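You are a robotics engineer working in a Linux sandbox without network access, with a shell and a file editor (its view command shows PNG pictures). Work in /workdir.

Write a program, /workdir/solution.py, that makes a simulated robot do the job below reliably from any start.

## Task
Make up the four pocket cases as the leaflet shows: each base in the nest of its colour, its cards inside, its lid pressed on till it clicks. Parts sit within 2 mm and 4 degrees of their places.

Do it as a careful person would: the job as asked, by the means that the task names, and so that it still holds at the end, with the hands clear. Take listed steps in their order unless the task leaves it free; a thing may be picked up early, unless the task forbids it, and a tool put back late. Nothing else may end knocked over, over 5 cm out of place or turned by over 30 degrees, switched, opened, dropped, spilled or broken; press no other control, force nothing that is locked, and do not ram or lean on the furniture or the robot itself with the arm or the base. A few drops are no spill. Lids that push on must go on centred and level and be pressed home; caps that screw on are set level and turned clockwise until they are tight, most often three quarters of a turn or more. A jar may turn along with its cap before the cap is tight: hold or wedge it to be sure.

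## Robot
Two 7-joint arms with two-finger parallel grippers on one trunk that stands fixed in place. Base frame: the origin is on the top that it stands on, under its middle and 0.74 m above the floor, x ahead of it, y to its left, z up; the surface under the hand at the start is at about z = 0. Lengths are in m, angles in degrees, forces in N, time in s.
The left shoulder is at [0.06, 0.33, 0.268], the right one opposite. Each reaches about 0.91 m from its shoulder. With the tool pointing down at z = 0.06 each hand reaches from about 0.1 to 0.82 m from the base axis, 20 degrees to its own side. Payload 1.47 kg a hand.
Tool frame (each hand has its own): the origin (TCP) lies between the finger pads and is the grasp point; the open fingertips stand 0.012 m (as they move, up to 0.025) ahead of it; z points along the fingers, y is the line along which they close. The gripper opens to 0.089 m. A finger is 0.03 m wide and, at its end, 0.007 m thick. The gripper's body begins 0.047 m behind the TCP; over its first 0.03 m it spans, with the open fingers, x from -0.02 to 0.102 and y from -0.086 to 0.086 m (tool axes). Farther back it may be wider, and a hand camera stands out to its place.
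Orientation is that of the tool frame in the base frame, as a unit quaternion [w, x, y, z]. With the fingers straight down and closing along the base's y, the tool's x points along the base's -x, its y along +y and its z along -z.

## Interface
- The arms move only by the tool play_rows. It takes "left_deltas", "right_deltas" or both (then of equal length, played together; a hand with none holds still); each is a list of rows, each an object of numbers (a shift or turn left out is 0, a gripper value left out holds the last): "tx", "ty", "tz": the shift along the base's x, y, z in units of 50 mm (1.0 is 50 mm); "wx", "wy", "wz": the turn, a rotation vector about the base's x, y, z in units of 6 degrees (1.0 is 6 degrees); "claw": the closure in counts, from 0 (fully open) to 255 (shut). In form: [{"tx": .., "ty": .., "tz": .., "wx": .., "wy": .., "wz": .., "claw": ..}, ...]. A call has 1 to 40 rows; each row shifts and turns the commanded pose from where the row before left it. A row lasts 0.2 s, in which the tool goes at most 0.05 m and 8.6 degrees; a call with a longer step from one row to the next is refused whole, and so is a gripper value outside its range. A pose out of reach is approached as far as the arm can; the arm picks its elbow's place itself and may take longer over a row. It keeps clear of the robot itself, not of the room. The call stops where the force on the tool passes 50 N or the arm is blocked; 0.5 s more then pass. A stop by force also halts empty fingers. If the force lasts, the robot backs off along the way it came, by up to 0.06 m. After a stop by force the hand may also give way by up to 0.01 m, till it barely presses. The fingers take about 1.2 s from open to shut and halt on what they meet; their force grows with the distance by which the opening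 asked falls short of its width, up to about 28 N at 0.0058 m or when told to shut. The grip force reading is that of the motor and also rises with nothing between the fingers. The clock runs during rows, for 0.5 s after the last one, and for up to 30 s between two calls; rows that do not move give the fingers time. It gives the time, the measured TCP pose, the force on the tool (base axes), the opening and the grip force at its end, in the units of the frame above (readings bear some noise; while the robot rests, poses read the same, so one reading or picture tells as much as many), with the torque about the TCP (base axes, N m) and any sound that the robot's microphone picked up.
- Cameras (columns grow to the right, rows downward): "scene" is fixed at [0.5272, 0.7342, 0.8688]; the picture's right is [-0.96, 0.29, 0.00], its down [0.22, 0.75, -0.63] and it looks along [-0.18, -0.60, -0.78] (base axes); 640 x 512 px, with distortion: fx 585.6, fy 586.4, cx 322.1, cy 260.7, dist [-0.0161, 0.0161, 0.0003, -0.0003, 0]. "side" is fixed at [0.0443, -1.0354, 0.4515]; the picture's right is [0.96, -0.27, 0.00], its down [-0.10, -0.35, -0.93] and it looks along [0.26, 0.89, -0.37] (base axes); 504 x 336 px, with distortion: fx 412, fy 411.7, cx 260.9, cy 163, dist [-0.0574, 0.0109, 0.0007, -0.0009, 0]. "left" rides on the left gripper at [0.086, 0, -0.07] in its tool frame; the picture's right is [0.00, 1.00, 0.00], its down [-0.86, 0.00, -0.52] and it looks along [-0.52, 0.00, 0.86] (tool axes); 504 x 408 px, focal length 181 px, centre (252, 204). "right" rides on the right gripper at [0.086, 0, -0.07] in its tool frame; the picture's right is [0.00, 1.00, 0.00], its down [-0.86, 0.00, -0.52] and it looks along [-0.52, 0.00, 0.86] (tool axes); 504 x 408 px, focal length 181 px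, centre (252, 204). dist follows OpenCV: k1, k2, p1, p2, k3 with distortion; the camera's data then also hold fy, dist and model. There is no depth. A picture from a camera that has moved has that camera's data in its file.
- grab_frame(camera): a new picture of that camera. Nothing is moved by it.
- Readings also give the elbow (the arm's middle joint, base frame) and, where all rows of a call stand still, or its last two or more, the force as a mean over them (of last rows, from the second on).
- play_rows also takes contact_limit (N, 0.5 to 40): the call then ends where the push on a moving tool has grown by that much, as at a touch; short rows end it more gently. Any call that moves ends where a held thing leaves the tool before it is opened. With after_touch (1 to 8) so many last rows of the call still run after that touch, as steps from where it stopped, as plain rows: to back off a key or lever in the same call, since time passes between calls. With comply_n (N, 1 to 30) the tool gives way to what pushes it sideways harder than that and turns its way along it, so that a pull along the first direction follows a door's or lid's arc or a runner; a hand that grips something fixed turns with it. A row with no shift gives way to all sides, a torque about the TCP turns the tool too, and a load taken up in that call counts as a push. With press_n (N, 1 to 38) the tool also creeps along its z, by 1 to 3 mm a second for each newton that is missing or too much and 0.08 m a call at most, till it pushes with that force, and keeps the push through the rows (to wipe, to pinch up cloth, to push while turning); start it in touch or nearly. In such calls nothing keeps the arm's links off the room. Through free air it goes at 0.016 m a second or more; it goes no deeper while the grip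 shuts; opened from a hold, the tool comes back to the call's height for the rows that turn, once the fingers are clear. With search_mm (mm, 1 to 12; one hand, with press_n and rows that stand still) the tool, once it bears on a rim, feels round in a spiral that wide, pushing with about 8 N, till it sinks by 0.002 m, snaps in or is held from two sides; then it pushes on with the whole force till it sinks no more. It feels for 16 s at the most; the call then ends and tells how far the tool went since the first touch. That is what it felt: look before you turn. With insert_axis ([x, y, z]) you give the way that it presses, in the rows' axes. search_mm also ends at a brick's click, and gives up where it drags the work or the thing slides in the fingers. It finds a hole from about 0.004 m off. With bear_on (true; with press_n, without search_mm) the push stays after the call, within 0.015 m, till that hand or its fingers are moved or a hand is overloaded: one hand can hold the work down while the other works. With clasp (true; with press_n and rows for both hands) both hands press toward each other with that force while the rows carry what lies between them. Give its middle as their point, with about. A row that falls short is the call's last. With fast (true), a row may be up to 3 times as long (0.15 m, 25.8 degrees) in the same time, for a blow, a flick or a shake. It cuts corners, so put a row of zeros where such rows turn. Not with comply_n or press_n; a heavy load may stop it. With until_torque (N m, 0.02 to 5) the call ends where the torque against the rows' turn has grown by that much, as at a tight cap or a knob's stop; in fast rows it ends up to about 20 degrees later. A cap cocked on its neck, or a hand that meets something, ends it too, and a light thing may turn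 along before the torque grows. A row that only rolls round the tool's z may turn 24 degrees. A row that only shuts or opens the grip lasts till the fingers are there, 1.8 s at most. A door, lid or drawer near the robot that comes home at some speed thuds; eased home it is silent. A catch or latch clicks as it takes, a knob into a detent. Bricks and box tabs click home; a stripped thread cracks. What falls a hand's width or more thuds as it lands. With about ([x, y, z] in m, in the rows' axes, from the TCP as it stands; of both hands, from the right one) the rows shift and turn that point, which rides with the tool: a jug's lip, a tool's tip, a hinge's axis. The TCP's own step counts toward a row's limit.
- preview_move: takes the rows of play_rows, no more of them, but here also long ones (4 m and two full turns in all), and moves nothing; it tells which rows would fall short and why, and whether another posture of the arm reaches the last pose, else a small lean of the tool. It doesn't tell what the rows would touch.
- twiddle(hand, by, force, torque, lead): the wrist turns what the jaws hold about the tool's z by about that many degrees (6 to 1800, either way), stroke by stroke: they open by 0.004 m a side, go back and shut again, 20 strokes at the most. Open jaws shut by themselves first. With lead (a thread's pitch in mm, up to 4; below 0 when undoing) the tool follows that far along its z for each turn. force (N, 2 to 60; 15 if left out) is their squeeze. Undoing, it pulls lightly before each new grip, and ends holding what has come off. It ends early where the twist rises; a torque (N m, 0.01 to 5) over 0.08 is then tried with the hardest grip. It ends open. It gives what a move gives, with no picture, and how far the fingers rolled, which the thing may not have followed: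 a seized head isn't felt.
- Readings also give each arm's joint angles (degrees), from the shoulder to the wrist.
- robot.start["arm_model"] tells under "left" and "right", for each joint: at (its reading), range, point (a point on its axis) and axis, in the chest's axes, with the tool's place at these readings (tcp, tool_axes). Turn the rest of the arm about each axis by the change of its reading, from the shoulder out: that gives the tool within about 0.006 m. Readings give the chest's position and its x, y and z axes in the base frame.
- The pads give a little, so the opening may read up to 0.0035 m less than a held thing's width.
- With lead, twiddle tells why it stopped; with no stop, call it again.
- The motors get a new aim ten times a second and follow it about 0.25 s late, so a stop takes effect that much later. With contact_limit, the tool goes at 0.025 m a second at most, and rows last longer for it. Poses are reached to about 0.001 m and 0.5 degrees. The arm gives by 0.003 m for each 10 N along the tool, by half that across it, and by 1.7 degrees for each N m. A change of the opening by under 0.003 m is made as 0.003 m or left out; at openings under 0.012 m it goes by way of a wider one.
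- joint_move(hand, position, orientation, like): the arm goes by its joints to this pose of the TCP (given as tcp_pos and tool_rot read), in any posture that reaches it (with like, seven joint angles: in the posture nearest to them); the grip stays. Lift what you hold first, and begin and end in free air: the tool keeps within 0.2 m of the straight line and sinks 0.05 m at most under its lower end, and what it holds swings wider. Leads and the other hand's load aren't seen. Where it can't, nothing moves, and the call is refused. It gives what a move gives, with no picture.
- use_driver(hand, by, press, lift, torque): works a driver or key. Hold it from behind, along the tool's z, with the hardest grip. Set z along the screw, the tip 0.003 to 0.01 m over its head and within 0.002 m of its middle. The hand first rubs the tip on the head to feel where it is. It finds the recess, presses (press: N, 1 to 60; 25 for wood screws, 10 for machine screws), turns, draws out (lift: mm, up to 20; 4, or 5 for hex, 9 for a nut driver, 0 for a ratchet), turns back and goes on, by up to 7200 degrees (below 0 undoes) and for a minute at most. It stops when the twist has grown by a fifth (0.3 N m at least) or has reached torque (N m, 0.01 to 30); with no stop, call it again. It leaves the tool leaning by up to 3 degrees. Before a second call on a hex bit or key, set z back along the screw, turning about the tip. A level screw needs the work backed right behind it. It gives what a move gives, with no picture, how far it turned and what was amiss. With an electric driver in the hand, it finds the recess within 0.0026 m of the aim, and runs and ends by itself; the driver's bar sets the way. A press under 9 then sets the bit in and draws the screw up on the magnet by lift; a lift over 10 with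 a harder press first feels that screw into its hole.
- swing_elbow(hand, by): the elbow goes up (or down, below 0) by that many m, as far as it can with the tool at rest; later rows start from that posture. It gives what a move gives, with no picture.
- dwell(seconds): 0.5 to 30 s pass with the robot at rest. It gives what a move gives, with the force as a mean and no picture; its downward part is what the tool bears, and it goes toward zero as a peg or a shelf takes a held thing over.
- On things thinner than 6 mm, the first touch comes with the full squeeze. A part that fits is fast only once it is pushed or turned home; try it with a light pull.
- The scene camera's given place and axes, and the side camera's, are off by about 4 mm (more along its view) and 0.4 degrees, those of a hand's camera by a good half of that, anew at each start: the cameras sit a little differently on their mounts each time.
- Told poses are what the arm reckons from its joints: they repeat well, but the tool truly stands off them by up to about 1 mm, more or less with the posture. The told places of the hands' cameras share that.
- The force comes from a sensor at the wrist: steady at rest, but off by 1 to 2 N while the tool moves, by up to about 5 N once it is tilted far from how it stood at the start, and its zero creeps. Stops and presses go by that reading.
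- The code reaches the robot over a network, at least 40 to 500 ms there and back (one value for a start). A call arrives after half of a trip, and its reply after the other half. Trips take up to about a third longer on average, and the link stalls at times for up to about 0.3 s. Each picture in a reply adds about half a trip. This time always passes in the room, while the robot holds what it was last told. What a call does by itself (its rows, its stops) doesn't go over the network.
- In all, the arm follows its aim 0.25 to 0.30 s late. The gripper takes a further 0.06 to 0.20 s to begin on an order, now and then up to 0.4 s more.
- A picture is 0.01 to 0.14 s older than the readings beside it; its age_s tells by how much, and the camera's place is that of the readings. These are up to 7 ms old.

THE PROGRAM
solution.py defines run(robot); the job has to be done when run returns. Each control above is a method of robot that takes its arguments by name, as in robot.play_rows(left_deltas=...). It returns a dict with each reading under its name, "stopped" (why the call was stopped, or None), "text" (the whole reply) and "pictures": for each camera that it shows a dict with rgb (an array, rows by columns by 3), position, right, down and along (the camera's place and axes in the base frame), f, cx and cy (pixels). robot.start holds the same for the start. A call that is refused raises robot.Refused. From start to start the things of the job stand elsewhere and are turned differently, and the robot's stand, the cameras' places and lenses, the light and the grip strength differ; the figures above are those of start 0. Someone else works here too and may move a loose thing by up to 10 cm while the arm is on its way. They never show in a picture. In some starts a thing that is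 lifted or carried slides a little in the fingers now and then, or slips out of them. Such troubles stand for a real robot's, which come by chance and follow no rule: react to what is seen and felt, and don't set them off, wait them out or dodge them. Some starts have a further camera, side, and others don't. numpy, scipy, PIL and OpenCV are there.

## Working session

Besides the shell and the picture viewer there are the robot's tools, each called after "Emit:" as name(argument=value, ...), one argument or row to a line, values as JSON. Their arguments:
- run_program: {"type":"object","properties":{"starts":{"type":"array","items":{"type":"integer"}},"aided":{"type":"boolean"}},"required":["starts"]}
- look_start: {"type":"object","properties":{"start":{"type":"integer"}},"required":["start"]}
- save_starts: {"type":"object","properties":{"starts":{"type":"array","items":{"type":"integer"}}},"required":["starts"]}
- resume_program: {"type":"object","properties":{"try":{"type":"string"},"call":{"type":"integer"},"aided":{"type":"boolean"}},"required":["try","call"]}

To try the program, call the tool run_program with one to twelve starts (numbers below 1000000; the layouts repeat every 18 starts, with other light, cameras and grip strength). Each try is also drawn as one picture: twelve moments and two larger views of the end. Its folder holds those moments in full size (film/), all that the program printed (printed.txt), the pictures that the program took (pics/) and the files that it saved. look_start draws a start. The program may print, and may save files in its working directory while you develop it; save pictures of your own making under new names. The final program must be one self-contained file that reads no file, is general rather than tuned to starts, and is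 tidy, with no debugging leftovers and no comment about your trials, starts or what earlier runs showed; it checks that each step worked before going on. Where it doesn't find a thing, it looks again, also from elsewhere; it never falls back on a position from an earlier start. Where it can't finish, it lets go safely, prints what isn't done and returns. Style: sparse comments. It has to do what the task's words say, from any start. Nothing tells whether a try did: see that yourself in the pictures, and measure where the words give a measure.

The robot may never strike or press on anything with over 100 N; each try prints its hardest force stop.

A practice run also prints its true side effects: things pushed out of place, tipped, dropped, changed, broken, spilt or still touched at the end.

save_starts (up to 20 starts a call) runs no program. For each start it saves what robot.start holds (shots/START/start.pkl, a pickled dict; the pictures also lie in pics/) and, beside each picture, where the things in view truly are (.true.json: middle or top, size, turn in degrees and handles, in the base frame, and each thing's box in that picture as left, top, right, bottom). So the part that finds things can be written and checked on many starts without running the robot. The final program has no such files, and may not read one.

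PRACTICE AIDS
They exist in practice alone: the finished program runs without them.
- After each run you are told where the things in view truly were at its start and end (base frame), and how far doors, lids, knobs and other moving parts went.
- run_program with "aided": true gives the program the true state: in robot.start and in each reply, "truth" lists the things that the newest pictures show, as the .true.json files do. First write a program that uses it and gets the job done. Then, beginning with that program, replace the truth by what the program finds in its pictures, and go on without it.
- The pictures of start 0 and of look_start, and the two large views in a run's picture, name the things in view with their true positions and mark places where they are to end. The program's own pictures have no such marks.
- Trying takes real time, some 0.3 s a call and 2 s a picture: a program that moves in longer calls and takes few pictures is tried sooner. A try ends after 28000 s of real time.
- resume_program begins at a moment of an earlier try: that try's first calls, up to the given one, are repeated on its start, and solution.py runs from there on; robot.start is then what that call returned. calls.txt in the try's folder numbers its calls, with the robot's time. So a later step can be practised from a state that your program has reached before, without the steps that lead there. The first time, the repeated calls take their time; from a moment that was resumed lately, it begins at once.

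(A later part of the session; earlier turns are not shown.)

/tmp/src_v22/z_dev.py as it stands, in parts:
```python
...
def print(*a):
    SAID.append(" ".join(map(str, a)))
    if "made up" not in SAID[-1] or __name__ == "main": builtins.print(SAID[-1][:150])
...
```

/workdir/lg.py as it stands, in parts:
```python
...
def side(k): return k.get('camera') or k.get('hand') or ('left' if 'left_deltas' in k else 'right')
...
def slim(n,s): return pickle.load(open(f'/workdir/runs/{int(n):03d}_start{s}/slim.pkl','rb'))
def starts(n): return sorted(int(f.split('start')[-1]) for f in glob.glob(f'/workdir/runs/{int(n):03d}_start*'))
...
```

View /workdir/a.png

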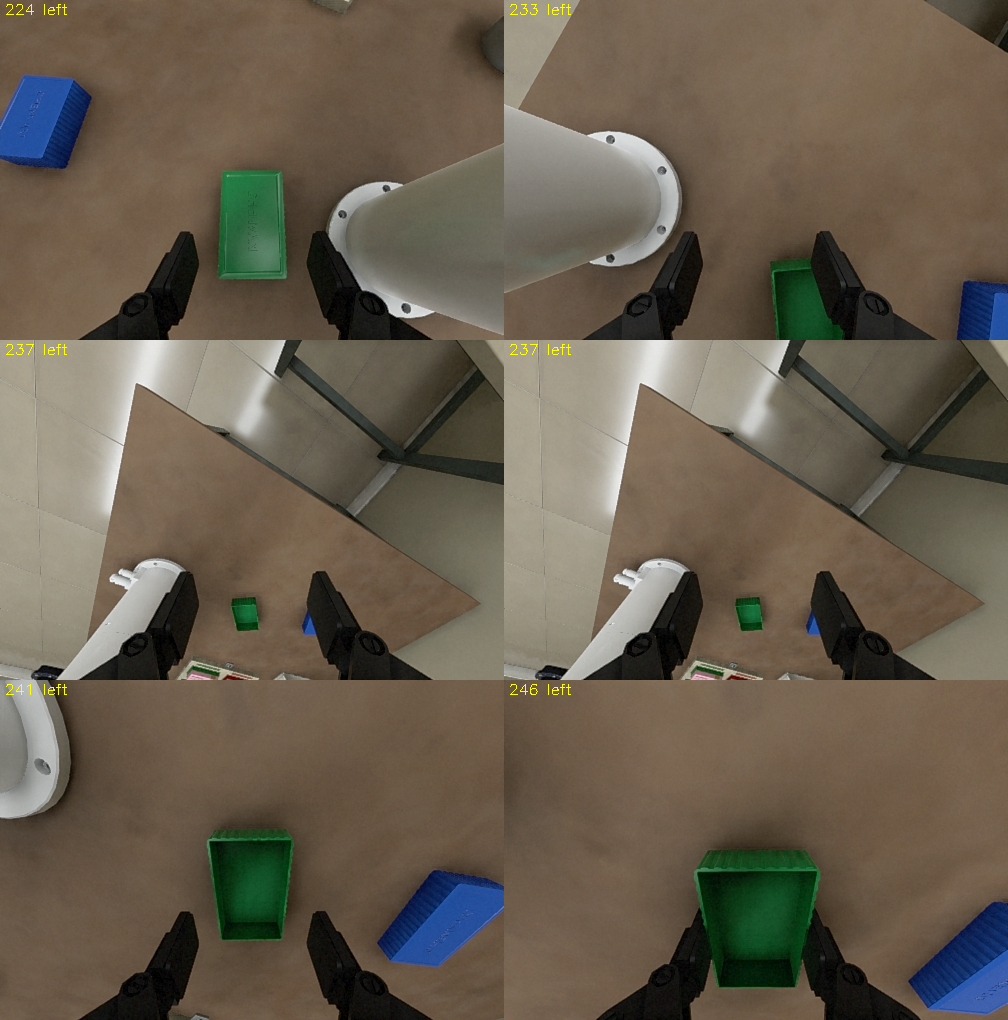

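```bash
cd /workdir && cat > /tmp/sn.py <<'E'
import sys; sys.path.insert(0,'/workdir')
from lg import *
import re
J=[]
for d in sorted(glob.glob('/workdir/runs/*_start*')):
    n,s=d.split('/')[-1].split('_start')
    if int(n)<16 or not os.path.exists(d+'/slim.pkl'): continue
    st,L=slim(n,s); last=st; sn=[]
    for i,(nm,k,o) in enumerate(L,1):
        if nm=='joint_move': J.append((n,s,i,'REFUSED' if isinstance(o,str) else 'ok',round(k['position'][2],3),np.round(last[k['hand']+'_joint angles']).astype(int).tolist(),None if isinstance(o,str) else np.round(o[k['hand']+'_joint angles']).astype(int).tolist()))
        if isinstance(o,dict):
            if 'snap' in str(o.get('heard')) and k.get('contact_limit',0)<20:
                h=side(k); z=None
                for nm2,k2,o2 in L[i:]:
                    if isinstance(o2,dict) and nm2=='grab_frame':
                        for t in o2.get('truth',[]):
                            if 'lid' in t['name'] and np.hypot(*(np.array(t['centre'][:2])-o[h+'_tcp_pos'][:2]))<.02: z=(t['centre'][2],t['foot_top_z'],t['tilt'])
                print(n,s,i,'early snap',k.get('contact_limit'),len(k[h+'_deltas']),o[h+'_tcp_pos'],z)
            if 'left_tcp_pos' in o and nm!='preview_move': last=o
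print(len(J))
for j in J: print(*j)
E
python3 /tmp/sn.py; python3 - <<'E'
import sys; sys.path.insert(0,'/workdir')
from lg import *
for s in starts(21):
    st,L=slim(21,s); z={}
    for nm,k,o in L:
        if isinstance(o,dict) and nm=='grab_frame':
            for t in o.get('truth',[]):
                if 'lid' in t['name']: z[t['name'][:5]]=(t['centre'][2],t['foot_top_z'][0])
    print(s,z)
E
```

```text
018 12 364 early snap None 1 [0.2978, 0.1989, 0.064] (0.032, [0.019, 0.044], 0)
018 9 471 early snap None 1 [0.4054, -0.0072, 0.0651] (0.031, [0.015, 0.046], 3)
019 10 681 early snap None 1 [0.2932, -0.0975, 0.0448] (0.028, [0.016, 0.041], 0)
022 89 264 early snap None 1 [0.2923, -0.199, 0.045] None
1226
016 26 2 ok 0.276 [52, -26, -29, 131, -13, 73, -151] [18, -22, -1, 131, 0, 71, -162]
016 26 5 ok 0.15 [-29, -5, -48, 134, -5, 49, -145] [-76, -3, -2, 134, 0, 49, -149]
016 26 12 ok 0.16 [17, -19, 26, 146, 11, 52, -9] [42, -17, 2, 146, 1, 51, -1]
016 26 19 ok 0.15 [-43, -4, -35, 135, -3, 49, 115] [-75, -4, -3, 135, 0, 49, 113]
016 26 23 ok 0.16 [-86, -9, 147, 119, 6, 53, -118] [58, 8, 3, 120, 0, 53, -113]
016 26 37 ok 0.24 [20, -14, -41, 126, -10, 65, 98] [-27, -10, 2, 126, 0, 64, 89]
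016 26 41 ok 0.15 [-52, -4, -26, 134, -2, 49, 92] [-68, -3, -10, 134, -1, 49, 91]
016 26 98 ok 0.074 [37, 6, 41, 140, -7, 35, 91] [79, 4, 0, 141, 0, 35, 86]
016 26 140 ok 0.074 [-85, -44, -23, 177, -20, 62, 3] [-102, -42, 1, 177, -3, 59, -10]
016 26 145 ok 0.076 [-118, -23, 31, 165, 0, 63, 156] [-100, -20, 12, 165, -8, 63, 163]
016 26 159 ok 0.078 [-100, 16, 38, 143, -158, -43, 39] [-12, -32, -49, 170, 5, 46, -118]
016 26 179 ok 0.082 [7, 0, -24, 144, 0, 36, -118] [7, 0, -24, 144, 0, 36, -118]
016 26 196 REFUSED 0.082 [55, 26, 25, 111, -15, 46, 80] None
016 26 445 ok 0.15 [-10, -9, -67, 134, -10, 50, 78] [-76, -3, -3, 134, 0, 49, 70]
016 39 2 ok 0.262 [142, 9, -146, 120, 6, 68, 174] [-29, -8, 26, 120, 4, 68, 175]
016 39 5 ok 0.15 [-25, -6, -52, 134, -6, 49, -145] [-74, -3, -4, 134, 0, 49, -150]
016 39 18 ok 0.15 [-13, -8, -64, 134, -9, 50, -106] [-71, -3, -7, 134, -1, 49, -112]
016 39 22 ok 0.16 [38, 22, 24, 102, -10, 58, -107] [57, 20, 3, 102, -1, 58, -113]
016 39 39 ok 0.15 [-9, -9, -68, 134, -12, 50, 99] [-75, -4, -3, 135, -1, 49, 90]
016 39 61 ok 0.084 [4, 6, 29, 137, -5, 38, -143] [25, 5, 8, 137, -1, 38, -146]
016 39 93 ok 0.078 [29, 8, 27, 136, -6, 37, 61] [51, 7, 5, 136, -1, 37, 57]
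016 39 140 ok 0.076 [-33, -8, -23, 154, 16, 60, -156] [-53, -7, -3, 153, 18, 61, -158]
016 39 156 ok 0.097 [21, -15, 25, 156, 10, 39, -143] [45, -14, 0, 156, 0, 38, -135]
016 39 161 ok 0.082 [-4, -4, -39, 148, -4, 36, -120] [-40, -3, -3, 148, 0, 35, -123]
016 39 193 ok 0.096 [-3, -4, 23, 146, 3, 38, 18] [19, -4, 1, 146, 0, 38, 20]
016 39 228 ok 0.121 [59, 1, -26, 135, 0, 44, 32] [59, 1, -26, 135, 0, 44, 32]
016 39 232 ok 0.12 [61, 3, -24, 133, 2, 44, 36] [44, 3, -7, 133, 0, 44, 37]
016 39 269 ok 0.15 [-25, -6, -52, 134, -6, 49, 38] [-76, -3, -2, 135, 0, 49, 34]
016 39 289 ok 0.15 [-37, -5, -40, 135, -4, 49, 70] [-77, -4, -1, 135, 0, 49, 67]
016 39 293 ok 0.074 [45, -22, 31, 165, 19, 36, -10] [70, -19, 2, 165, 1, 34, 3]
016 39 313 ok 0.074 [-13, -9, -56, 152, -13, 34, 47] [-66, -5, -2, 152, 0, 33, 37]
016 39 326 ok 0.09 [8, -29, 24, 167, 18, 41, 16] [28, -27, 1, 168, 1, 39, 28]
016 39 335 ok 0.074 [-13, 21, -26, 120, 13, 42, -64] [-37, 19, 0, 119, 0, 42, -54]
016 39 350 ok 0.08 [12, 23, 34, 118, -18, 44, 58] [42, 19, 3, 118, -1, 43, 46]
016 39 372 ok 0.15 [-26, -5, -51, 134, -5, 49, 37] [-75, -3, -3, 134, 0, 49, 33]
016 39 376 ok 0.074 [-27, 9, 47, 139, -10, 36, -13] [16, 6, 4, 138, -1, 36, -20]
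016 39 398 ok 0.15 [-30, -5, -47, 134, -5, 49, 66] [-71, -4, -7, 135, 0, 49, 62]
016 47 3 ok 0.15 [-20, -6, -57, 135, -8, 49, -140] [-73, -3, -5, 135, 0, 49, -145]
016 47 13 ok 0.16 [17, -17, 29, 144, 10, 51, 104] [45, -14, 2, 144, 1, 51, 112]
016 47 17 ok 0.15 [-22, -6, -56, 135, -7, 49, 118] [-73, -4, -4, 135, 0, 48, 113]
016 47 21 ok 0.16 [3, 0, 55, 129, 0, 51, -114] [3, -1, 55, 129, 1, 51, -114]
016 47 26 ok 0.16 [9, 5, 49, 124, -5, 52, 4] [54, 4, 3, 124, 0, 52, 0]
016 47 67 ok 0.12 [62, 0, 24, 136, 0, 44, 57] [62, 0, 24, 136, 0, 44, 57]
016 47 91 ok 0.12 [48, -24, 22, 158, 13, 45, 30] [67, -22, 2, 158, 1, 44, 38]
016 47 112 ok 0.12 [53, -26, 25, 159, 15, 46, 125] [74, -24, 3, 160, 2, 44, 135]
016 47 138 ok 0.083 [97, 15, -29, 128, 41, 60, -140] [44, 14, 26, 129, 28, 53, -130]
016 47 143 ok 0.074 [59, 7, 25, 138, -5, 36, -92] [81, 6, 3, 138, -1, 36, -95]
016 47 177 ok 0.15 [-54, -4, -23, 134, -2, 49, -25] [-71, -3, -7, 134, -1, 49, -26]
016 47 192 ok 0.084 [2, 14, 46, 131, -15, 40, 59] [46, 10, 1, 132, 0, 39, 48]
016 47 225 ok 0.075 [22, -16, -22, 159, -17, 51, -16] [-1, -15, 1, 160, -9, 49, -23]
016 47 241 ok 0.097 [22, -5, 39, 146, 5, 38, 57] [57, -4, 4, 146, 0, 38, 61]
016 47 246 ok 0.082 [38, 1, -48, 143, 1, 36, -26] [38, 1, -48, 143, 1, 36, -26]
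016 47 259 ok 0.097 [100, -8, -64, 145, -12, 39, -134] [37, -4, -1, 146, 0, 38, -143]
016 47 300 ok 0.15 [-18, -6, -60, 134, -7, 50, -123] [-72, -4, -6, 135, 0, 49, -128]
016 47 304 ok 0.082 [-8, -27, 27, 167, 20, 39, 14] [15, -25, 1, 168, 0, 37, 28]
016 47 347 ok 0.073 [25, -25, -32, 166, -1, 44, -123] [7, -22, -12, 166, 12, 44, -132]
016 47 381 ok 0.09 [36, -4, 25, 147, 3, 37, -122] [60, -4, 1, 147, 0, 37, -119]
016 47 389 ok 0.15 [-11, -8, -66, 134, -10, 49, -112] [-74, -3, -4, 134, 0, 49, -119]
016 47 404 ok 0.09 [23, -24, 31, 163, 19, 39, -143] [52, -21, 0, 163, 0, 37, -128]
016 47 413 ok 0.074 [7, 7, -37, 139, 7, 36, -148] [-29, 5, -2, 139, 0, 36, -142]
016 47 426 ok 0.09 [13, 11, 34, 131, -9, 41, -126] [44, 9, 3, 131, 0, 40, -132]
016 47 434 ok 0.15 [-21, -6, -57, 134, -7, 49, -127] [-75, -4, -3, 135, 0, 49, -132]
016 50 13 ok 0.15 [-9, -10, -68, 134, -12, 50, 122] [-74, -3, -3, 134, 0, 49, 114]
016 50 17 ok 0.16 [5, -22, 23, 149, 11, 52, 104] [27, -20, 2, 149, 1, 51, 112]
016 50 61 ok 0.084 [65, 6, -32, 137, 5, 38, 29] [35, 5, -2, 137, 0, 38, 33]
016 50 138 ok 0.098 [19, -16, 27, 156, 11, 39, 36] [44, -14, 2, 156, 0, 38, 45]
016 50 175 ok 0.082 [15, 8, -31, 136, 7, 38, -89] [-15, 7, -1, 136, 0, 38, -84]
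016 50 221 ok 0.097 [-12, -5, 32, 146, 5, 38, 16] [17, -5, 3, 146, 1, 38, 19]
016 50 225 ok 0.15 [-34, -5, -44, 134, -4, 49, 23] [-78, -3, 0, 134, 0, 49, 20]
016 50 229 ok 0.082 [-25, 7, 44, 138, -8, 38, 62] [20, 5, -1, 138, 0, 38, 56]
016 50 244 ok 0.15 [-33, -5, -45, 134, -4, 49, 53] [-76, -3, -2, 134, 0, 49, 50]
016 50 336 ok 0.15 [-40, -4, -38, 134, -4, 49, 32] [-74, -3, -4, 134, 0, 49, 29]
016 50 340 ok 0.074 [-33, -11, 33, 156, 10, 34, 39] [-3, -9, 2, 156, 0, 33, 46]
016 50 366 ok 0.135 [25, 18, 22, 112, -8, 52, 51] [44, 17, 2, 112, 0, 52, 45]
016 50 378 ok 0.15 [-17, -7, -60, 134, -8, 50, 73] [-77, -4, -1, 135, 0, 49, 67]
016 50 400 ok 0.15 [-34, -5, -44, 134, -4, 49, 23] [-80, -4, 2, 134, 0, 49, 20]
016 53 11 ok 0.16 [85, 26, -28, 98, 14, 60, 105] [61, 23, 0, 97, 0, 59, 114]
016 53 15 ok 0.15 [-13, -8, -64, 134, -9, 50, 121] [-72, -4, -6, 135, -1, 49, 114]
016 53 26 ok 0.16 [42, -31, -24, 156, -15, 54, -100] [19, -29, -1, 156, -1, 53, -112]
016 53 30 ok 0.15 [-29, -5, -49, 134, -5, 49, -109] [-73, -3, -5, 135, 0, 49, -112]
016 53 34 ok 0.077 [41, 20, 40, 129, 0, 28, 122] [67, 16, 15, 128, 18, 30, 110]
016 53 52 ok 0.15 [-18, -7, -59, 135, -8, 49, 106] [-74, -4, -4, 135, 0, 49, 101]
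016 53 56 ok 0.074 [42, -39, 33, 175, 30, 43, -164] [67, -35, -1, 176, -1, 39, -143]
016 53 85 ok 0.085 [68, -3, -47, 146, -4, 36, 24] [36, -3, -16, 147, -2, 36, 22]
016 53 90 ok 0.074 [13, -4, -37, 150, -5, 34, -18] [-21, -4, -3, 150, 0, 34, -22]
016 53 106 ok 0.074 [1, 9, 37, 136, -9, 37, 91] [40, 7, -1, 136, 0, 36, 84]
016 53 137 ok 0.074 [-43, -17, -24, 160, -10, 51, 2] [-63, -16, -2, 160, -2, 51, -4]
016 53 171 ok 0.128 [10, -15, 38, 147, 13, 45, 38] [46, -12, 2, 148, 0, 44, 48]
016 53 198 ok 0.082 [2, -11, -48, 152, -14, 35, 18] [-43, -8, -2, 153, 0, 34, 8]
016 53 233 ok 0.15 [-46, -4, -32, 134, -3, 49, 7] [-77, -3, -1, 134, 0, 49, 4]
016 53 249 ok 0.15 [40, 11, 35, 120, -8, 52, -73] [72, 9, 2, 120, 0, 52, -78]
016 53 275 ok 0.15 [-29, -5, -48, 135, -5, 49, -90] [-68, -4, -10, 135, 0, 49, -94]
016 53 279 ok 0.082 [37, -28, 32, 167, 22, 40, 18] [62, -25, 2, 168, 1, 37, 33]
016 53 310 ok 0.074 [-15, 14, -50, 134, 17, 38, 28] [-63, 9, -3, 135, 1, 37, 40]
016 53 325 ok 0.081 [-8, 14, 44, 132, -15, 40, 48] [37, 10, 0, 132, 0, 39, 37]
016 53 348 ok 0.074 [-3, 20, -28, 122, 14, 41, -64] [-32, 17, 2, 122, -1, 41, -53]
016 53 368 ok 0.074 [37, 24, 33, 117, -19, 44, 80] [65, 21, 3, 118, -2, 42, 69]
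016 53 406 ok 0.15 [-31, -5, -46, 135, -5, 49, 8] [-73, -4, -5, 135, -1, 49, 5]
016 55 3 ok 0.15 [-1, -13, -75, 134, -16, 51, -138] [-74, -3, -4, 134, 0, 49, -150]
016 55 15 ok 0.15 [-36, -4, -41, 134, -4, 49, 116] [-63, -4, -15, 135, -1, 49, 114]
016 55 19 ok 0.16 [-2, 11, 58, 122, -12, 53, -104] [50, 6, 4, 122, 0, 52, -113]
016 55 32 ok 0.15 [-6, -10, -71, 134, -13, 50, 100] [-74, -3, -4, 134, 0, 49, 90]
016 55 39 ok 0.078 [24, -42, 27, 174, 20, 62, -14] [45, -39, 1, 175, 1, 59, 0]
016 55 103 ok 0.15 [-30, -5, -47, 135, -5, 49, 41] [-78, -3, 1, 134, 0, 49, 37]
016 55 107 ok 0.074 [-16, 1, 39, 145, -1, 34, 34] [-16, 1, 39, 145, -1, 34, 34]
016 55 120 ok 0.084 [1, 2, 53, 142, -3, 36, 57] [38, 1, 17, 142, 0, 36, 55]
016 55 124 ok 0.15 [-31, -5, -46, 134, -5, 49, 58] [-74, -4, -4, 135, 0, 49, 55]
016 55 172 ok 0.15 [-16, -7, -62, 134, -8, 50, 38] [-76, -3, -2, 134, 0, 49, 32]
016 55 176 ok 0.082 [-23, -11, 32, 154, 10, 35, -18] [7, -9, 1, 154, 1, 35, -11]
016 55 226 ok 0.074 [13, -4, -32, 150, -4, 34, 118] [-8, -4, -11, 150, -1, 34, 116]
016 55 239 ok 0.09 [30, 1, 24, 142, 0, 38, 55] [30, 1, 24, 142, 0, 38, 55]
016 55 247 ok 0.15 [-37, -4, -40, 134, -4, 49, 58] [-74, -3, -4, 134, 0, 49, 56]
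016 55 280 ok 0.09 [19, -15, 26, 156, 10, 37, -143] [44, -13, 0, 157, 0, 37, -135]
016 55 306 ok 0.149 [-31, -5, -46, 135, -4, 49, -134] [-76, -3, -2, 134, 0, 49, -137]
016 56 4 ok 0.15 [-4, -11, -73, 134, -14, 50, -136] [-74, -4, -4, 135, 0, 49, -146]
016 56 14 ok 0.16 [18, -17, 28, 144, 10, 51, 105] [45, -15, 2, 144, 1, 50, 112]
016 56 18 ok 0.15 [-21, -6, -57, 134, -6, 49, 118] [-76, -4, -2, 135, 0, 49, 113]
016 56 22 ok 0.16 [3, 0, 56, 129, -1, 51, -112] [3, 0, 56, 129, -1, 51, -112]
016 56 27 ok 0.16 [10, 6, 48, 124, -6, 52, 4] [53, 4, 5, 124, 0, 52, 0]
016 56 41 ok 0.074 [57, -28, 25, 170, 20, 37, -24] [76, -27, 2, 171, 1, 36, -12]
016 56 68 ok 0.083 [33, -4, 28, 148, 2, 35, -120] [49, -3, 12, 148, 0, 35, -119]
016 56 89 ok 0.15 [-30, -5, -47, 134, -5, 49, -129] [-73, -3, -5, 134, -1, 49, -133]
016 56 93 ok 0.074 [-19, -2, 35, 148, 2, 34, -16] [11, -1, 6, 148, 0, 34, -15]
016 56 106 ok 0.084 [31, -21, 22, 163, 13, 37, 42] [50, -20, 2, 163, 1, 36, 51]
016 56 127 ok 0.082 [20, -16, -25, 159, -11, 36, 1] [-2, -15, -1, 160, 0, 35, -7]
016 56 140 ok 0.097 [15, -4, 22, 146, 3, 38, 34] [26, -4, 10, 146, 1, 38, 36]
016 56 159 ok 0.15 [-32, -5, -46, 135, -4, 49, -125] [-63, -4, -15, 134, -1, 49, -128]
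016 56 175 ok 0.097 [13, 9, 34, 132, -8, 41, -128] [45, 8, 2, 131, -1, 41, -133]
016 56 186 ok 0.074 [-6, -58, -40, 181, -41, 57, -70] [-7, -57, -39, 181, -40, 56, -70]
016 56 200 ok 0.089 [175, -50, -108, 110, -54, 64, -91] [54, 21, 1, 113, 0, 45, -126]
016 56 209 ok 0.074 [16, -9, -41, 154, -11, 34, -28] [-22, -7, -1, 154, 0, 33, -36]
016 56 259 ok 0.09 [31, -4, 30, 147, 4, 37, -122] [57, -4, 4, 147, 1, 37, -120]
016 56 267 ok 0.15 [-14, -8, -64, 134, -9, 50, -113] [-74, -4, -4, 135, 0, 49, -119]
016 56 301 ok 0.09 [31, -22, 23, 162, 13, 39, 42] [50, -20, 2, 163, 1, 38, 50]
016 56 310 ok 0.074 [6, -12, -38, 157, -14, 34, 26] [-29, -10, -1, 157, 0, 33, 16]
016 56 323 ok 0.09 [14, 10, 33, 131, -9, 40, 54] [46, 9, 2, 131, 0, 40, 48]
016 56 331 ok 0.15 [-22, -6, -55, 134, -6, 49, 52] [-75, -4, -3, 135, 0, 49, 48]
016 61 3 ok 0.15 [-49, -4, -29, 134, -2, 49, -144] [-75, -3, -3, 134, 0, 49, -146]
016 61 17 ok 0.15 [-5, -10, -72, 134, -13, 50, -102] [-74, -4, -4, 135, 0, 49, -112]
016 61 21 ok 0.16 [41, 27, 31, 97, -15, 61, -104] [64, 23, 3, 97, -1, 59, -113]
016 61 51 ok 0.15 [-8, -9, -69, 134, -12, 50, 159] [-74, -4, -4, 135, 0, 49, 150]
016 61 55 ok 0.075 [22, -17, 49, 158, 23, 35, -38] [66, -12, 2, 158, 1, 33, -22]
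016 61 86 ok 0.074 [10, -6, -25, 152, -4, 34, -18] [-14, -6, 0, 152, 0, 34, -22]
016 61 102 ok 0.15 [-5, -10, -71, 134, -13, 50, 33] [-80, -4, 2, 135, 0, 49, 23]
016 61 106 ok 0.074 [-12, -7, 40, 152, 8, 34, 108] [24, -5, 2, 152, 0, 34, 113]
016 61 119 ok 0.083 [46, 21, 24, 117, -12, 44, 78] [70, 19, -1, 117, 0, 44, 69]
016 61 151 ok 0.15 [-18, -7, -59, 135, -7, 49, 63] [-78, -3, 0, 134, 0, 49, 58]
016 61 174 ok 0.076 [-40, -3, 35, 148, -17, 61, 157] [-23, -2, 18, 148, -18, 61, 157]
016 61 208 ok 0.15 [-34, -5, -44, 135, -4, 49, 18] [-73, -4, -5, 135, -1, 49, 15]
016 61 212 ok 0.074 [36, 17, 50, 131, -20, 40, 30] [83, 11, 3, 132, -1, 38, 16]
016 61 232 ok 0.15 [-16, -7, -61, 135, -8, 49, 76] [-78, -4, 0, 135, 0, 48, 70]
016 61 236 ok 0.074 [61, 14, 28, 129, -10, 39, -50] [86, 12, 3, 129, -1, 38, -57]
016 61 250 ok 0.091 [41, -17, -28, 158, -13, 38, 24] [14, -15, 0, 158, 1, 37, 14]
016 61 271 ok 0.09 [4, -8, 27, 150, 6, 37, 27] [24, -7, 7, 151, 1, 37, 31]
016 61 280 ok 0.074 [-40, -8, -34, 153, -8, 33, 114] [-67, -7, -6, 154, -1, 33, 109]
016 61 300 ok 0.15 [0, -14, -76, 134, -19, 51, 37] [-80, -4, 2, 135, 0, 49, 23]
016 62 3 ok 0.15 [-7, -10, -70, 134, -12, 50, -140] [-73, -4, -5, 135, -1, 49, -149]
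016 62 13 ok 0.16 [12, -26, 29, 151, 15, 53, 100] [39, -23, 2, 151, 1, 52, 112]
016 62 17 ok 0.15 [-25, -5, -53, 134, -6, 49, 117] [-74, -3, -4, 135, 0, 49, 113]
016 62 21 ok 0.16 [-73, -11, 134, 119, 10, 54, -121] [59, 8, 4, 119, -1, 53, -113]
016 62 37 ok 0.15 [0, -14, -76, 134, -18, 51, 104] [-82, -3, 4, 134, 1, 49, 89]
016 62 84 ok 0.15 [-29, -5, -48, 134, -5, 49, 68] [-79, -3, 1, 134, 0, 49, 64]
016 62 138 ok 0.076 [-110, -22, 22, 165, -4, 63, 160] [-99, -20, 10, 165, -8, 64, 164]
016 62 152 ok 0.077 [-99, 16, 36, 143, -157, -43, 38] [-12, -32, -49, 170, 5, 46, -117]
016 62 171 ok 0.082 [7, 0, -24, 144, 0, 36, -118] [7, 0, -24, 144, 0, 36, -118]
016 62 187 ok 0.082 [56, 26, 25, 111, -15, 47, 82] [78, 24, 1, 111, -1, 46, 72]
016 62 205 ok 0.15 [-6, -11, -71, 134, -13, 50, 55] [-81, -3, 3, 135, 0, 49, 44]
016 62 209 ok 0.082 [-7, -16, 29, 159, 14, 36, 65] [17, -14, 3, 159, 2, 35, 73]
016 62 272 ok 0.09 [28, 4, 36, 138, -4, 38, -113] [58, 4, 6, 138, -1, 38, -116]
016 62 280 ok 0.15 [-15, -7, -62, 134, -8, 49, -110] [-73, -3, -6, 135, 0, 49, -116]
016 62 295 ok 0.09 [26, -32, 22, 170, 18, 42, 31] [43, -30, 1, 170, 1, 40, 43]
016 62 304 ok 0.074 [-2, 7, -26, 138, 5, 36, 59] [-26, 6, -3, 138, 0, 36, 63]
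016 62 320 ok 0.09 [-14, 5, 56, 139, -7, 38, 48] [41, 3, 2, 139, -1, 38, 44]
016 62 328 ok 0.15 [-25, -6, -53, 135, -6, 49, 47] [-74, -4, -4, 135, 0, 49, 43]
016 67 16 ok 0.16 [-24, -15, 39, 141, 12, 51, 104] [14, -12, 2, 141, 0, 50, 113]
016 67 35 ok 0.15 [-43, -4, -34, 134, -3, 49, 16] [-76, -4, -2, 135, 0, 49, 14]
016 67 42 ok 0.079 [48, 26, 30, 118, 31, 32, -96] [48, 26, 30, 118, 30, 32, -96]
016 67 77 ok 0.124 [26, 6, 39, 133, 38, 45, -113] [33, 6, 32, 133, 39, 46, -114]
016 67 81 ok 0.12 [43, 0, 40, 137, 1, 44, -98] [43, 0, 40, 137, 1, 44, -98]
016 67 86 ok 0.12 [42, 6, 35, 130, -4, 45, -41] [74, 5, 3, 130, 0, 45, -44]
016 67 140 ok 0.077 [15, 12, -23, 131, 7, 38, -43] [-8, 11, 0, 131, -1, 38, -37]
016 67 159 ok 0.074 [25, 8, 26, 137, -5, 36, -5] [51, 7, 0, 137, 0, 36, -9]
< truncated lines 188-1055 >
..., 26, 112, 24, 48, -114]
022 75 166 ok 0.076 [52, 29, 27, 112, 23, 48, -113] [52, 29, 27, 112, 23, 48, -113]
022 75 179 ok 0.076 [40, 23, 26, 118, 21, 56, -129] [42, 23, 24, 118, 22, 56, -130]
022 75 197 ok 0.15 [-10, -9, -67, 134, -10, 49, 40] [-81, -4, 2, 135, 0, 48, 33]
022 75 217 ok 0.15 [-39, -5, -39, 135, -4, 49, 69] [-78, -4, -1, 135, 0, 49, 66]
022 75 221 ok 0.074 [37, -22, 39, 163, 23, 37, -14] [70, -18, 2, 164, 1, 34, 2]
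022 75 241 ok 0.074 [-14, -9, -56, 152, -14, 34, 47] [-66, -6, -2, 152, 0, 33, 37]
022 75 254 ok 0.089 [8, -29, 25, 167, 18, 41, 16] [27, -27, 2, 168, 2, 39, 27]
022 75 263 ok 0.074 [-14, 21, -24, 119, 13, 42, -64] [-38, 19, 0, 119, 0, 41, -54]
022 75 276 ok 0.09 [-19, 7, 52, 137, -9, 39, 40] [30, 4, 2, 137, 0, 38, 33]
022 75 284 ok 0.15 [-28, -5, -49, 134, -5, 49, 37] [-79, -3, 0, 134, 0, 49, 33]
022 75 288 ok 0.074 [-29, 9, 47, 138, -10, 36, -2] [16, 6, 2, 138, 0, 36, -10]
022 75 307 ok 0.15 [-30, -5, -48, 134, -5, 49, 65] [-77, -3, -1, 134, 0, 49, 62]
022 78 4 ok 0.15 [-12, -8, -65, 134, -10, 50, -142] [-73, -4, -4, 135, -1, 49, -149]
022 78 16 ok 0.15 [-25, -6, -52, 135, -6, 49, 118] [-74, -4, -4, 135, 0, 48, 113]
022 78 20 ok 0.16 [-4, 11, 60, 122, -12, 53, -105] [51, 6, 2, 122, 0, 52, -113]
022 78 76 ok 0.15 [-16, -7, -62, 134, -8, 49, 49] [-78, -3, 0, 135, 0, 49, 43]
022 78 80 ok 0.074 [-14, -14, 29, 159, 12, 34, 2] [13, -12, 0, 159, 0, 33, 10]
022 78 121 ok 0.097 [27, 0, 28, 141, 0, 39, 56] [27, 0, 28, 141, 0, 39, 56]
022 78 129 ok 0.082 [51, 30, 25, 104, -17, 49, 6] [71, 28, 2, 104, -1, 48, -4]
022 78 145 ok 0.15 [-7, -10, -70, 134, -12, 50, -126] [-75, -3, -3, 134, 0, 49, -135]
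022 78 201 ok 0.074 [0, 3, -23, 143, 2, 34, -18] [-18, 2, -5, 143, 0, 34, -16]
022 78 214 ok 0.089 [26, 30, 28, 105, -18, 50, 62] [50, 27, 0, 105, 0, 49, 50]
022 78 222 ok 0.15 [-17, -7, -60, 134, -8, 49, 57] [-80, -3, 2, 134, 0, 49, 50]
022 78 230 ok 0.074 [13, -61, -45, 181, -45, 61, -94] [13, -60, -44, 181, -44, 60, -94]
022 78 244 ok 0.09 [90, -19, -48, 156, -22, 39, -119] [44, -14, 0, 157, 0, 36, -135]
022 78 253 ok 0.074 [5, 6, -25, 138, 4, 36, -21] [-12, 6, -7, 138, 1, 36, -19]
022 78 272 ok 0.15 [-36, -5, -41, 135, -4, 49, 46] [-66, -4, -12, 135, -1, 49, 44]
022 79 4 ok 0.15 [-23, -6, -54, 134, -6, 49, -135] [-72, -4, -6, 135, -1, 49, -140]
022 79 18 ok 0.15 [-50, -4, -28, 135, -2, 49, 114] [-65, -4, -13, 135, -1, 49, 113]
022 79 22 ok 0.16 [-93, -25, 156, 98, 12, 60, -121] [65, 24, 2, 98, -1, 59, -113]
022 79 30 ok 0.16 [84, 25, -24, 98, 11, 60, 106] [64, 23, 0, 98, 0, 59, 114]
022 79 84 ok 0.15 [-15, -7, -62, 134, -8, 50, 76] [-80, -3, 1, 134, 0, 49, 69]
022 79 154 ok 0.097 [68, -34, -27, 168, -21, 44, -119] [47, -31, -2, 169, -2, 42, -134]
022 79 173 ok 0.082 [33, 16, 33, 127, -13, 41, 142] [65, 13, 1, 127, -1, 40, 133]
022 79 186 ok 0.097 [41, -55, -26, 178, -25, 56, 40] [24, -52, -2, 179, -2, 52, 24]
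022 79 204 ok 0.15 [-29, -5, -49, 134, -5, 49, 35] [-76, -3, -2, 134, 0, 49, 31]
022 79 208 ok 0.074 [33, 18, 52, 131, -22, 40, 30] [79, 11, 6, 132, -2, 38, 15]
022 79 228 ok 0.15 [-34, -5, -44, 135, -4, 49, 72] [-78, -3, -1, 134, 0, 49, 69]
022 79 233 ok 0.074 [55, 17, 35, 127, -15, 40, -44] [87, 14, 3, 128, -1, 38, -55]
022 79 247 ok 0.091 [39, -17, -27, 158, -12, 38, 24] [14, -15, 0, 158, 0, 37, 14]
022 79 256 ok 0.074 [-22, -22, -23, 167, -15, 35, -55] [-42, -21, 0, 167, 0, 34, -66]
022 79 269 ok 0.09 [-16, -11, 49, 151, 14, 37, 20] [28, -8, 3, 151, 0, 36, 31]
022 79 278 ok 0.074 [-41, -13, -33, 158, -12, 34, 115] [-71, -11, -2, 158, 0, 33, 106]
022 79 301 ok 0.15 [-11, -8, -66, 134, -10, 50, 30] [-80, -3, 2, 135, 0, 49, 23]
022 80 4 ok 0.15 [-29, -5, -48, 134, -5, 49, -144] [-71, -4, -7, 135, -1, 49, -148]
022 80 16 ok 0.15 [-45, -4, -33, 134, -3, 49, 115] [-68, -3, -10, 134, -1, 49, 113]
022 80 20 ok 0.16 [-62, -15, 121, 118, 16, 55, -125] [59, 8, 3, 119, 0, 53, -113]
022 80 34 ok 0.24 [74, -11, -22, 126, -5, 64, 49] [49, -10, 1, 126, 0, 64, 45]
022 80 38 ok 0.15 [-16, -7, -61, 134, -8, 49, 51] [-78, -4, 1, 135, 0, 49, 45]
022 80 47 ok 0.15 [-50, -4, -28, 134, -2, 49, 1] [-75, -3, -4, 134, 0, 49, 0]
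022 80 51 ok 0.24 [-54, -11, 27, 126, 6, 64, 40] [-25, -10, 0, 126, 0, 64, 45]
022 80 56 ok 0.074 [57, -32, 24, 173, 20, 39, 55] [74, -30, 3, 173, 2, 37, 68]
022 80 107 ok 0.15 [-23, -6, -55, 134, -6, 49, 69] [-78, -3, 0, 134, 0, 49, 64]
022 80 171 ok 0.076 [-110, -22, 22, 165, -3, 63, 160] [-100, -21, 11, 165, -8, 64, 163]
022 80 188 ok 0.082 [80, 11, -109, 148, -162, -37, 47] [-19, -38, -4, 176, -4, 42, -108]
022 80 202 ok 0.097 [34, -14, 23, 154, 9, 39, -130] [54, -13, 3, 154, 1, 38, -125]
022 80 207 ok 0.082 [13, -1, -31, 145, 0, 36, -118] [13, -1, -31, 145, 0, 36, -118]
022 80 239 ok 0.082 [57, 25, 24, 111, -14, 46, 80] [78, 24, 1, 111, -1, 45, 71]
022 80 258 ok 0.15 [-5, -10, -72, 134, -12, 50, 54] [-78, -4, 0, 135, 0, 49, 44]
022 80 262 ok 0.082 [-5, -16, 27, 159, 12, 36, 66] [19, -14, 2, 159, 0, 35, 75]
022 80 325 ok 0.089 [29, 4, 35, 138, -4, 38, -112] [64, 4, 1, 138, 0, 38, -116]
022 80 333 ok 0.149 [-10, -8, -67, 134, -9, 49, -109] [-73, -3, -5, 134, 0, 49, -115]
022 80 367 ok 0.09 [16, 3, 27, 139, -3, 38, 45] [33, 3, 10, 139, -1, 38, 43]
022 80 375 ok 0.15 [-30, -5, -47, 134, -4, 49, 46] [-72, -3, -6, 134, 0, 49, 43]
022 83 3 ok 0.15 [-4, -11, -72, 134, -14, 50, -140] [-73, -4, -5, 135, 0, 49, -150]
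022 83 13 ok 0.16 [17, -18, 28, 145, 11, 52, 104] [44, -16, 3, 145, 1, 51, 112]
022 83 17 ok 0.15 [-22, -6, -55, 134, -6, 49, 117] [-74, -3, -4, 134, 0, 49, 113]
022 83 21 ok 0.16 [4, 0, 56, 128, 0, 51, -113] [4, 0, 56, 128, 0, 51, -113]
022 83 26 ok 0.16 [11, 6, 47, 124, -6, 52, 4] [53, 4, 4, 124, 0, 52, 0]
022 83 54 REFUSED 0.079 [114, -18, -59, 158, -155, -8, 116] None
022 83 59 ok 0.077 [100, -2, -34, 147, -160, -25, 125] [87, -27, -14, 176, 3, 18, -33]
022 83 75 ok 0.082 [90, -26, -29, 167, 2, 44, -117] [70, -24, -6, 166, 16, 45, -128]
022 83 125 ok 0.084 [2, 14, 46, 131, -15, 40, 58] [46, 10, 1, 131, 0, 39, 47]
022 83 199 ok 0.097 [32, -5, 30, 146, 4, 38, 58] [56, -4, 5, 146, 1, 38, 61]
022 83 204 ok 0.082 [37, 1, -47, 144, 1, 36, -26] [37, 1, -47, 144, 1, 36, -26]
022 83 219 ok 0.086 [46, -18, -32, 159, -15, 37, -122] [17, -15, -1, 159, 0, 36, -133]
022 83 238 ok 0.075 [71, 22, 28, 120, -39, 40, -87] [103, 20, -6, 121, -21, 34, -99]
022 83 269 ok 0.15 [-29, -5, -48, 134, -5, 49, -125] [-73, -3, -5, 134, 0, 49, -129]
022 83 273 ok 0.082 [-7, -27, 27, 168, 20, 38, 15] [15, -25, 0, 168, 0, 37, 28]
022 83 361 ok 0.09 [32, 23, 24, 113, -13, 47, 63] [54, 22, 1, 113, 0, 46, 54]
022 83 370 ok 0.074 [10, -19, -31, 163, -17, 35, 90] [-18, -17, 0, 163, 0, 34, 78]
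022 83 383 ok 0.089 [25, -5, 36, 147, 5, 37, 57] [50, -4, 11, 147, 1, 37, 60]
022 83 391 ok 0.15 [-21, -6, -56, 134, -7, 50, 66] [-79, -3, 1, 134, 0, 49, 61]
022 83 406 ok 0.09 [21, -24, 33, 162, 20, 39, -144] [52, -21, 0, 163, -1, 38, -129]
022 83 415 ok 0.074 [8, 7, -37, 139, 7, 36, -147] [-30, 5, 0, 139, 0, 36, -142]
022 83 428 ok 0.09 [14, 11, 33, 131, -8, 40, -127] [45, 9, 2, 131, 0, 40, -133]
022 83 436 ok 0.15 [-20, -6, -57, 134, -7, 49, -128] [-75, -3, -3, 134, 0, 49, -133]
022 85 16 ok 0.16 [-33, -17, 48, 141, 16, 52, 100] [15, -12, 2, 141, 0, 50, 113]
022 85 34 ok 0.24 [26, -14, 45, 125, 11, 65, -99] [73, -10, 2, 125, 0, 65, -90]
022 85 72 ok 0.102 [154, -16, -137, 125, -15, 45, -18] [17, 11, 0, 126, 0, 43, -29]
022 85 206 ok 0.082 [36, -4, 36, 148, 4, 35, 2] [71, -3, 0, 148, 0, 35, 5]
022 85 219 ok 0.097 [41, -9, -35, 149, -8, 38, -32] [8, -7, -1, 149, 0, 38, -38]
022 85 224 ok 0.082 [35, 22, 30, 118, -16, 44, -127] [60, 19, 3, 118, -1, 43, -137]
022 85 237 ok 0.097 [51, 4, -23, 137, 2, 40, -19] [36, 4, -7, 137, 1, 40, -18]
022 85 282 ok 0.075 [-20, 28, 24, 113, 4, 34, -62] [-11, 26, 15, 113, 12, 34, -68]
022 85 298 ok 0.097 [38, 11, -22, 128, 6, 42, 146] [17, 10, -2, 128, 0, 42, 150]
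022 85 303 ok 0.074 [69, 14, 28, 130, -10, 39, 63] [95, 12, 2, 130, -1, 38, 56]
022 85 317 ok 0.09 [46, -18, -26, 159, -13, 38, -14] [21, -17, 0, 160, 0, 37, -24]
022 85 425 ok 0.15 [-30, -5, -48, 135, -6, 49, -34] [-74, -3, -4, 135, -1, 49, -38]
022 86 5 ok 0.16 [40, 22, 23, 101, -10, 59, -107] [57, 21, 2, 101, -1, 58, -113]
022 86 16 ok 0.15 [-18, -7, -59, 134, -8, 50, 120] [-73, -4, -5, 135, 0, 49, 114]
022 86 42 ok 0.074 [28, -11, 26, 157, 8, 34, 55] [50, -10, 4, 157, 1, 33, 60]
022 86 79 ok 0.079 [50, 29, 28, 116, 29, 20, -76] [50, 29, 28, 116, 29, 20, -76]
022 86 96 ok 0.112 [23, 13, 49, 129, 23, 54, -124] [44, 10, 26, 129, 29, 57, -128]
022 86 101 ok 0.074 [58, 7, 27, 138, -6, 36, -91] [81, 6, 4, 138, -1, 36, -95]
022 86 118 ok 0.15 [-11, -9, -66, 134, -11, 50, -122] [-73, -4, -5, 135, 0, 49, -130]
022 86 152 ok 0.075 [-56, -22, 28, 163, 22, 53, 13] [-25, -20, -5, 164, 8, 49, 24]
022 86 169 ok 0.097 [15, -16, 31, 156, 14, 39, 34] [43, -14, 2, 156, 1, 38, 44]
022 86 206 ok 0.082 [14, 8, -30, 135, 6, 38, -88] [-15, 7, 0, 135, 0, 38, -84]
022 86 219 ok 0.097 [-14, -7, 34, 148, 7, 38, 15] [19, -6, 2, 148, 0, 38, 20]
022 86 223 ok 0.15 [-33, -5, -45, 135, -4, 49, 24] [-67, -4, -11, 135, -1, 49, 21]
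022 86 227 ok 0.082 [-18, 6, 37, 138, -6, 37, -120] [18, 5, 1, 138, 0, 37, -124]
022 86 242 ok 0.15 [-35, -4, -42, 134, -4, 49, -127] [-74, -3, -4, 134, 0, 49, -129]
022 86 246 ok 0.074 [54, 34, 23, 99, -17, 50, 13] [72, 32, 2, 99, -1, 49, 3]
022 86 313 ok 0.15 [-45, -4, -33, 134, -3, 49, 30] [-74, -3, -4, 134, 0, 49, 28]
022 86 317 ok 0.074 [-32, -11, 32, 156, 10, 34, -140] [-1, -9, 0, 156, 0, 33, -133]
022 86 336 ok 0.15 [-43, -5, -35, 135, -3, 49, -121] [-64, -4, -14, 135, -1, 49, -123]
022 87 3 ok 0.15 [-1, -13, -75, 134, -16, 51, -138] [-74, -3, -4, 135, 0, 49, -150]
022 87 15 ok 0.15 [-16, -7, -61, 134, -8, 50, 119] [-73, -3, -5, 134, -1, 49, 114]
022 87 19 ok 0.16 [5, -10, 39, 137, 9, 51, -120] [45, -8, 1, 138, 0, 50, -113]
022 87 35 ok 0.15 [-28, -5, -49, 135, -5, 49, 94] [-75, -4, -3, 135, 0, 49, 90]
022 87 50 ok 0.079 [52, 29, 24, 109, 25, 48, -111] [52, 30, 24, 109, 25, 48, -111]
022 87 55 ok 0.079 [53, 30, 25, 109, 25, 48, -110] [53, 30, 25, 109, 25, 48, -110]
022 87 68 ok 0.079 [41, 22, 27, 119, 21, 55, -128] [44, 22, 23, 119, 23, 56, -129]
022 87 136 ok 0.15 [-15, -7, -62, 134, -8, 49, 69] [-79, -3, 1, 135, 0, 49, 63]
022 87 174 ok 0.076 [30, 17, -39, 128, 41, 63, -147] [-18, 13, 12, 129, 28, 57, -138]
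022 87 192 ok 0.15 [-43, -4, -35, 134, -3, 49, 35] [-77, -3, -1, 134, 0, 49, 33]
022 87 196 ok 0.082 [-27, -9, 40, 152, 10, 35, 12] [11, -7, 0, 152, 0, 35, 19]
022 87 215 ok 0.15 [-35, -5, -42, 134, -4, 49, 46] [-73, -3, -5, 135, 0, 49, 43]
022 87 232 ok 0.075 [152, -13, -124, 155, 148, -51, -1] [-7, -42, 31, 178, -1, 62, 135]
022 87 273 ok 0.074 [32, -10, 45, 154, 13, 34, 65] [72, -8, 3, 154, 1, 33, 74]
022 87 302 ok 0.074 [-27, 11, 55, 150, 41, 64, -152] [0, 7, 28, 149, 45, 68, -156]
022 87 307 ok 0.073 [0, 7, 28, 150, 45, 68, -156] [0, 7, 28, 150, 45, 68, -156]
022 87 319 ok 0.132 [-60, 17, 175, 169, -58, 80, -25] [69, -26, 48, 171, -45, 65, -36]
022 87 342 ok 0.09 [77, 0, -22, 142, 1, 38, -126] [77, 0, -22, 142, 1, 38, -126]
022 87 351 ok 0.074 [38, 2, -49, 144, 2, 35, -77] [19, 2, -30, 144, 1, 35, -76]
022 87 370 ok 0.15 [-23, -6, -54, 134, -6, 49, -125] [-73, -3, -5, 134, 0, 49, -129]
022 87 385 ok 0.09 [1, 20, 43, 122, -19, 44, 57] [46, 15, -4, 123, 2, 43, 42]
022 87 411 ok 0.15 [-32, -5, -46, 135, -5, 49, 48] [-76, -4, -2, 135, 0, 49, 45]
022 88 2 ok 0.294 [43, -32, -24, 132, -13, 77, -155] [16, -29, -3, 133, -2, 76, -166]
022 88 5 ok 0.15 [-23, -6, -54, 134, -6, 49, -135] [-76, -3, -2, 134, 0, 49, -140]
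022 88 16 ok 0.16 [5, -22, 24, 149, 11, 52, 104] [28, -21, 1, 149, 0, 51, 112]
022 88 20 ok 0.15 [-31, -5, -46, 134, -4, 49, 116] [-75, -3, -3, 134, 0, 49, 112]
022 88 24 ok 0.16 [38, 22, 25, 102, -11, 59, -106] [58, 20, 2, 102, -1, 58, -113]
022 88 79 ok 0.15 [-25, -6, -53, 134, -6, 49, 97] [-73, -4, -5, 135, 0, 49, 93]
022 88 107 ok 0.084 [-5, 7, 38, 137, -7, 38, 38] [33, 5, 0, 137, 0, 38, 32]
022 88 126 ok 0.082 [3, -19, -28, 161, -15, 36, 60] [-22, -17, 0, 162, 0, 35, 50]
022 88 139 ok 0.097 [19, -16, 27, 156, 12, 39, 36] [43, -14, 2, 156, 1, 38, 44]
022 88 144 ok 0.082 [10, 7, -31, 137, 6, 38, -48] [-22, 6, 1, 137, 0, 38, -43]
022 88 160 ok 0.082 [35, 28, 32, 110, -20, 48, -32] [63, 24, 2, 111, -1, 45, -44]
022 88 175 ok 0.15 [-15, -7, -62, 134, -8, 49, 34] [-74, -3, -4, 134, 0, 49, 29]
022 88 193 ok 0.15 [-41, -4, -37, 134, -3, 49, -127] [-74, -3, -4, 134, 0, 49, -130]
022 88 236 ok 0.074 [-9, 19, -31, 124, 14, 41, 77] [-37, 16, -2, 124, 0, 40, 87]
022 88 255 ok 0.15 [-41, -4, -37, 135, -3, 49, 35] [-72, -3, -6, 134, 0, 49, 33]
022 88 259 ok 0.074 [-29, 5, 31, 141, -4, 36, -73] [-1, 4, 3, 141, 0, 35, -76]
022 88 272 ok 0.09 [31, 17, 31, 123, -13, 43, -109] [64, 14, -2, 123, 0, 42, -119]
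022 88 280 ok 0.15 [-10, -9, -67, 134, -10, 50, -111] [-74, -3, -4, 134, 0, 49, -118]
022 89 13 ok 0.15 [-12, -8, -65, 134, -9, 50, 121] [-74, -4, -4, 135, 0, 49, 114]
022 89 17 ok 0.16 [-14, -32, 26, 155, 17, 56, 98] [11, -29, 2, 156, 1, 54, 112]
022 89 36 ok 0.24 [29, -14, 43, 125, 10, 65, -98] [73, -10, 2, 126, 0, 64, -90]
022 89 40 ok 0.15 [-50, -4, -28, 134, -2, 49, -88] [-77, -3, -1, 134, 0, 49, -90]
022 89 44 ok 0.077 [47, 19, 35, 128, 4, 28, 120] [68, 16, 14, 128, 17, 29, 111]
022 89 62 ok 0.15 [-18, -6, -59, 134, -7, 49, 106] [-74, -3, -4, 134, 0, 49, 100]
022 89 94 ok 0.084 [101, -12, -82, 146, -20, 38, 35] [22, -2, -2, 146, 0, 36, 20]
022 89 99 ok 0.075 [0, -4, -24, 150, -3, 33, -20] [-16, -4, -8, 150, -1, 33, -22]
022 89 143 ok 0.075 [-41, -17, -25, 160, -11, 52, 3] [-62, -16, -3, 160, -3, 51, -3]
022 89 160 ok 0.096 [3, -31, 31, 166, 23, 44, 13] [28, -28, 2, 167, 1, 41, 29]
022 89 165 ok 0.082 [-14, -9, -32, 152, -8, 36, 14] [-43, -7, -1, 152, 0, 35, 8]
022 89 194 ok 0.097 [-22, -9, 28, 150, 7, 38, -1] [2, -8, 2, 150, 0, 38, 4]
022 89 198 ok 0.15 [-40, -4, -38, 134, -3, 49, 7] [-76, -4, -2, 135, 0, 49, 4]
022 89 214 ok 0.097 [54, 51, 25, 67, -21, 66, -100] [68, 49, 2, 67, -2, 64, -109]
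022 89 282 ok 0.15 [-28, -5, -49, 134, -5, 49, 68] [-79, -3, 1, 134, 0, 49, 64]
022 89 286 ok 0.074 [42, 55, 26, 65, -24, 66, -40] [57, 52, 1, 66, -1, 63, -51]
022 89 329 ok 0.074 [-25, 12, -40, 134, 13, 37, 30] [-64, 9, -2, 134, 1, 37, 39]
022 89 342 ok 0.091 [-15, -4, 35, 146, 3, 37, 17] [21, -3, 0, 146, 0, 37, 20]
022 89 369 ok 0.15 [-48, -4, -30, 134, -2, 49, 8] [-77, -3, -1, 134, 0, 49, 6]
0 {'red p': (0.027, 0.015), 'blue ': (0.027, 0.015), 'green': (0.027, 0.015), 'black': (0.028, 0.016)}
4 {'red p': (0.027, 0.015), 'blue ': (0.028, 0.016), 'green': (0.027, 0.015), 'black': (0.027, 0.015)}
5 {'red p': (0.027, 0.015), 'blue ': (0.028, 0.016), 'green': (0.027, 0.015), 'black': (0.027, 0.015)}
9 {'red p': (0.027, 0.015), 'blue ': (0.028, 0.016), 'green': (0.027, 0.015), 'black': (0.027, 0.015)}
10 {'red p': (0.027, 0.015), 'blue ': (0.028, 0.016), 'green': (0.027, 0.015), 'black': (0.027, 0.015)}
12 {'red p': (0.027, 0.015), 'blue ': (0.027, 0.015), 'green': (0.027, 0.015), 'black': (0.028, 0.016)}
```

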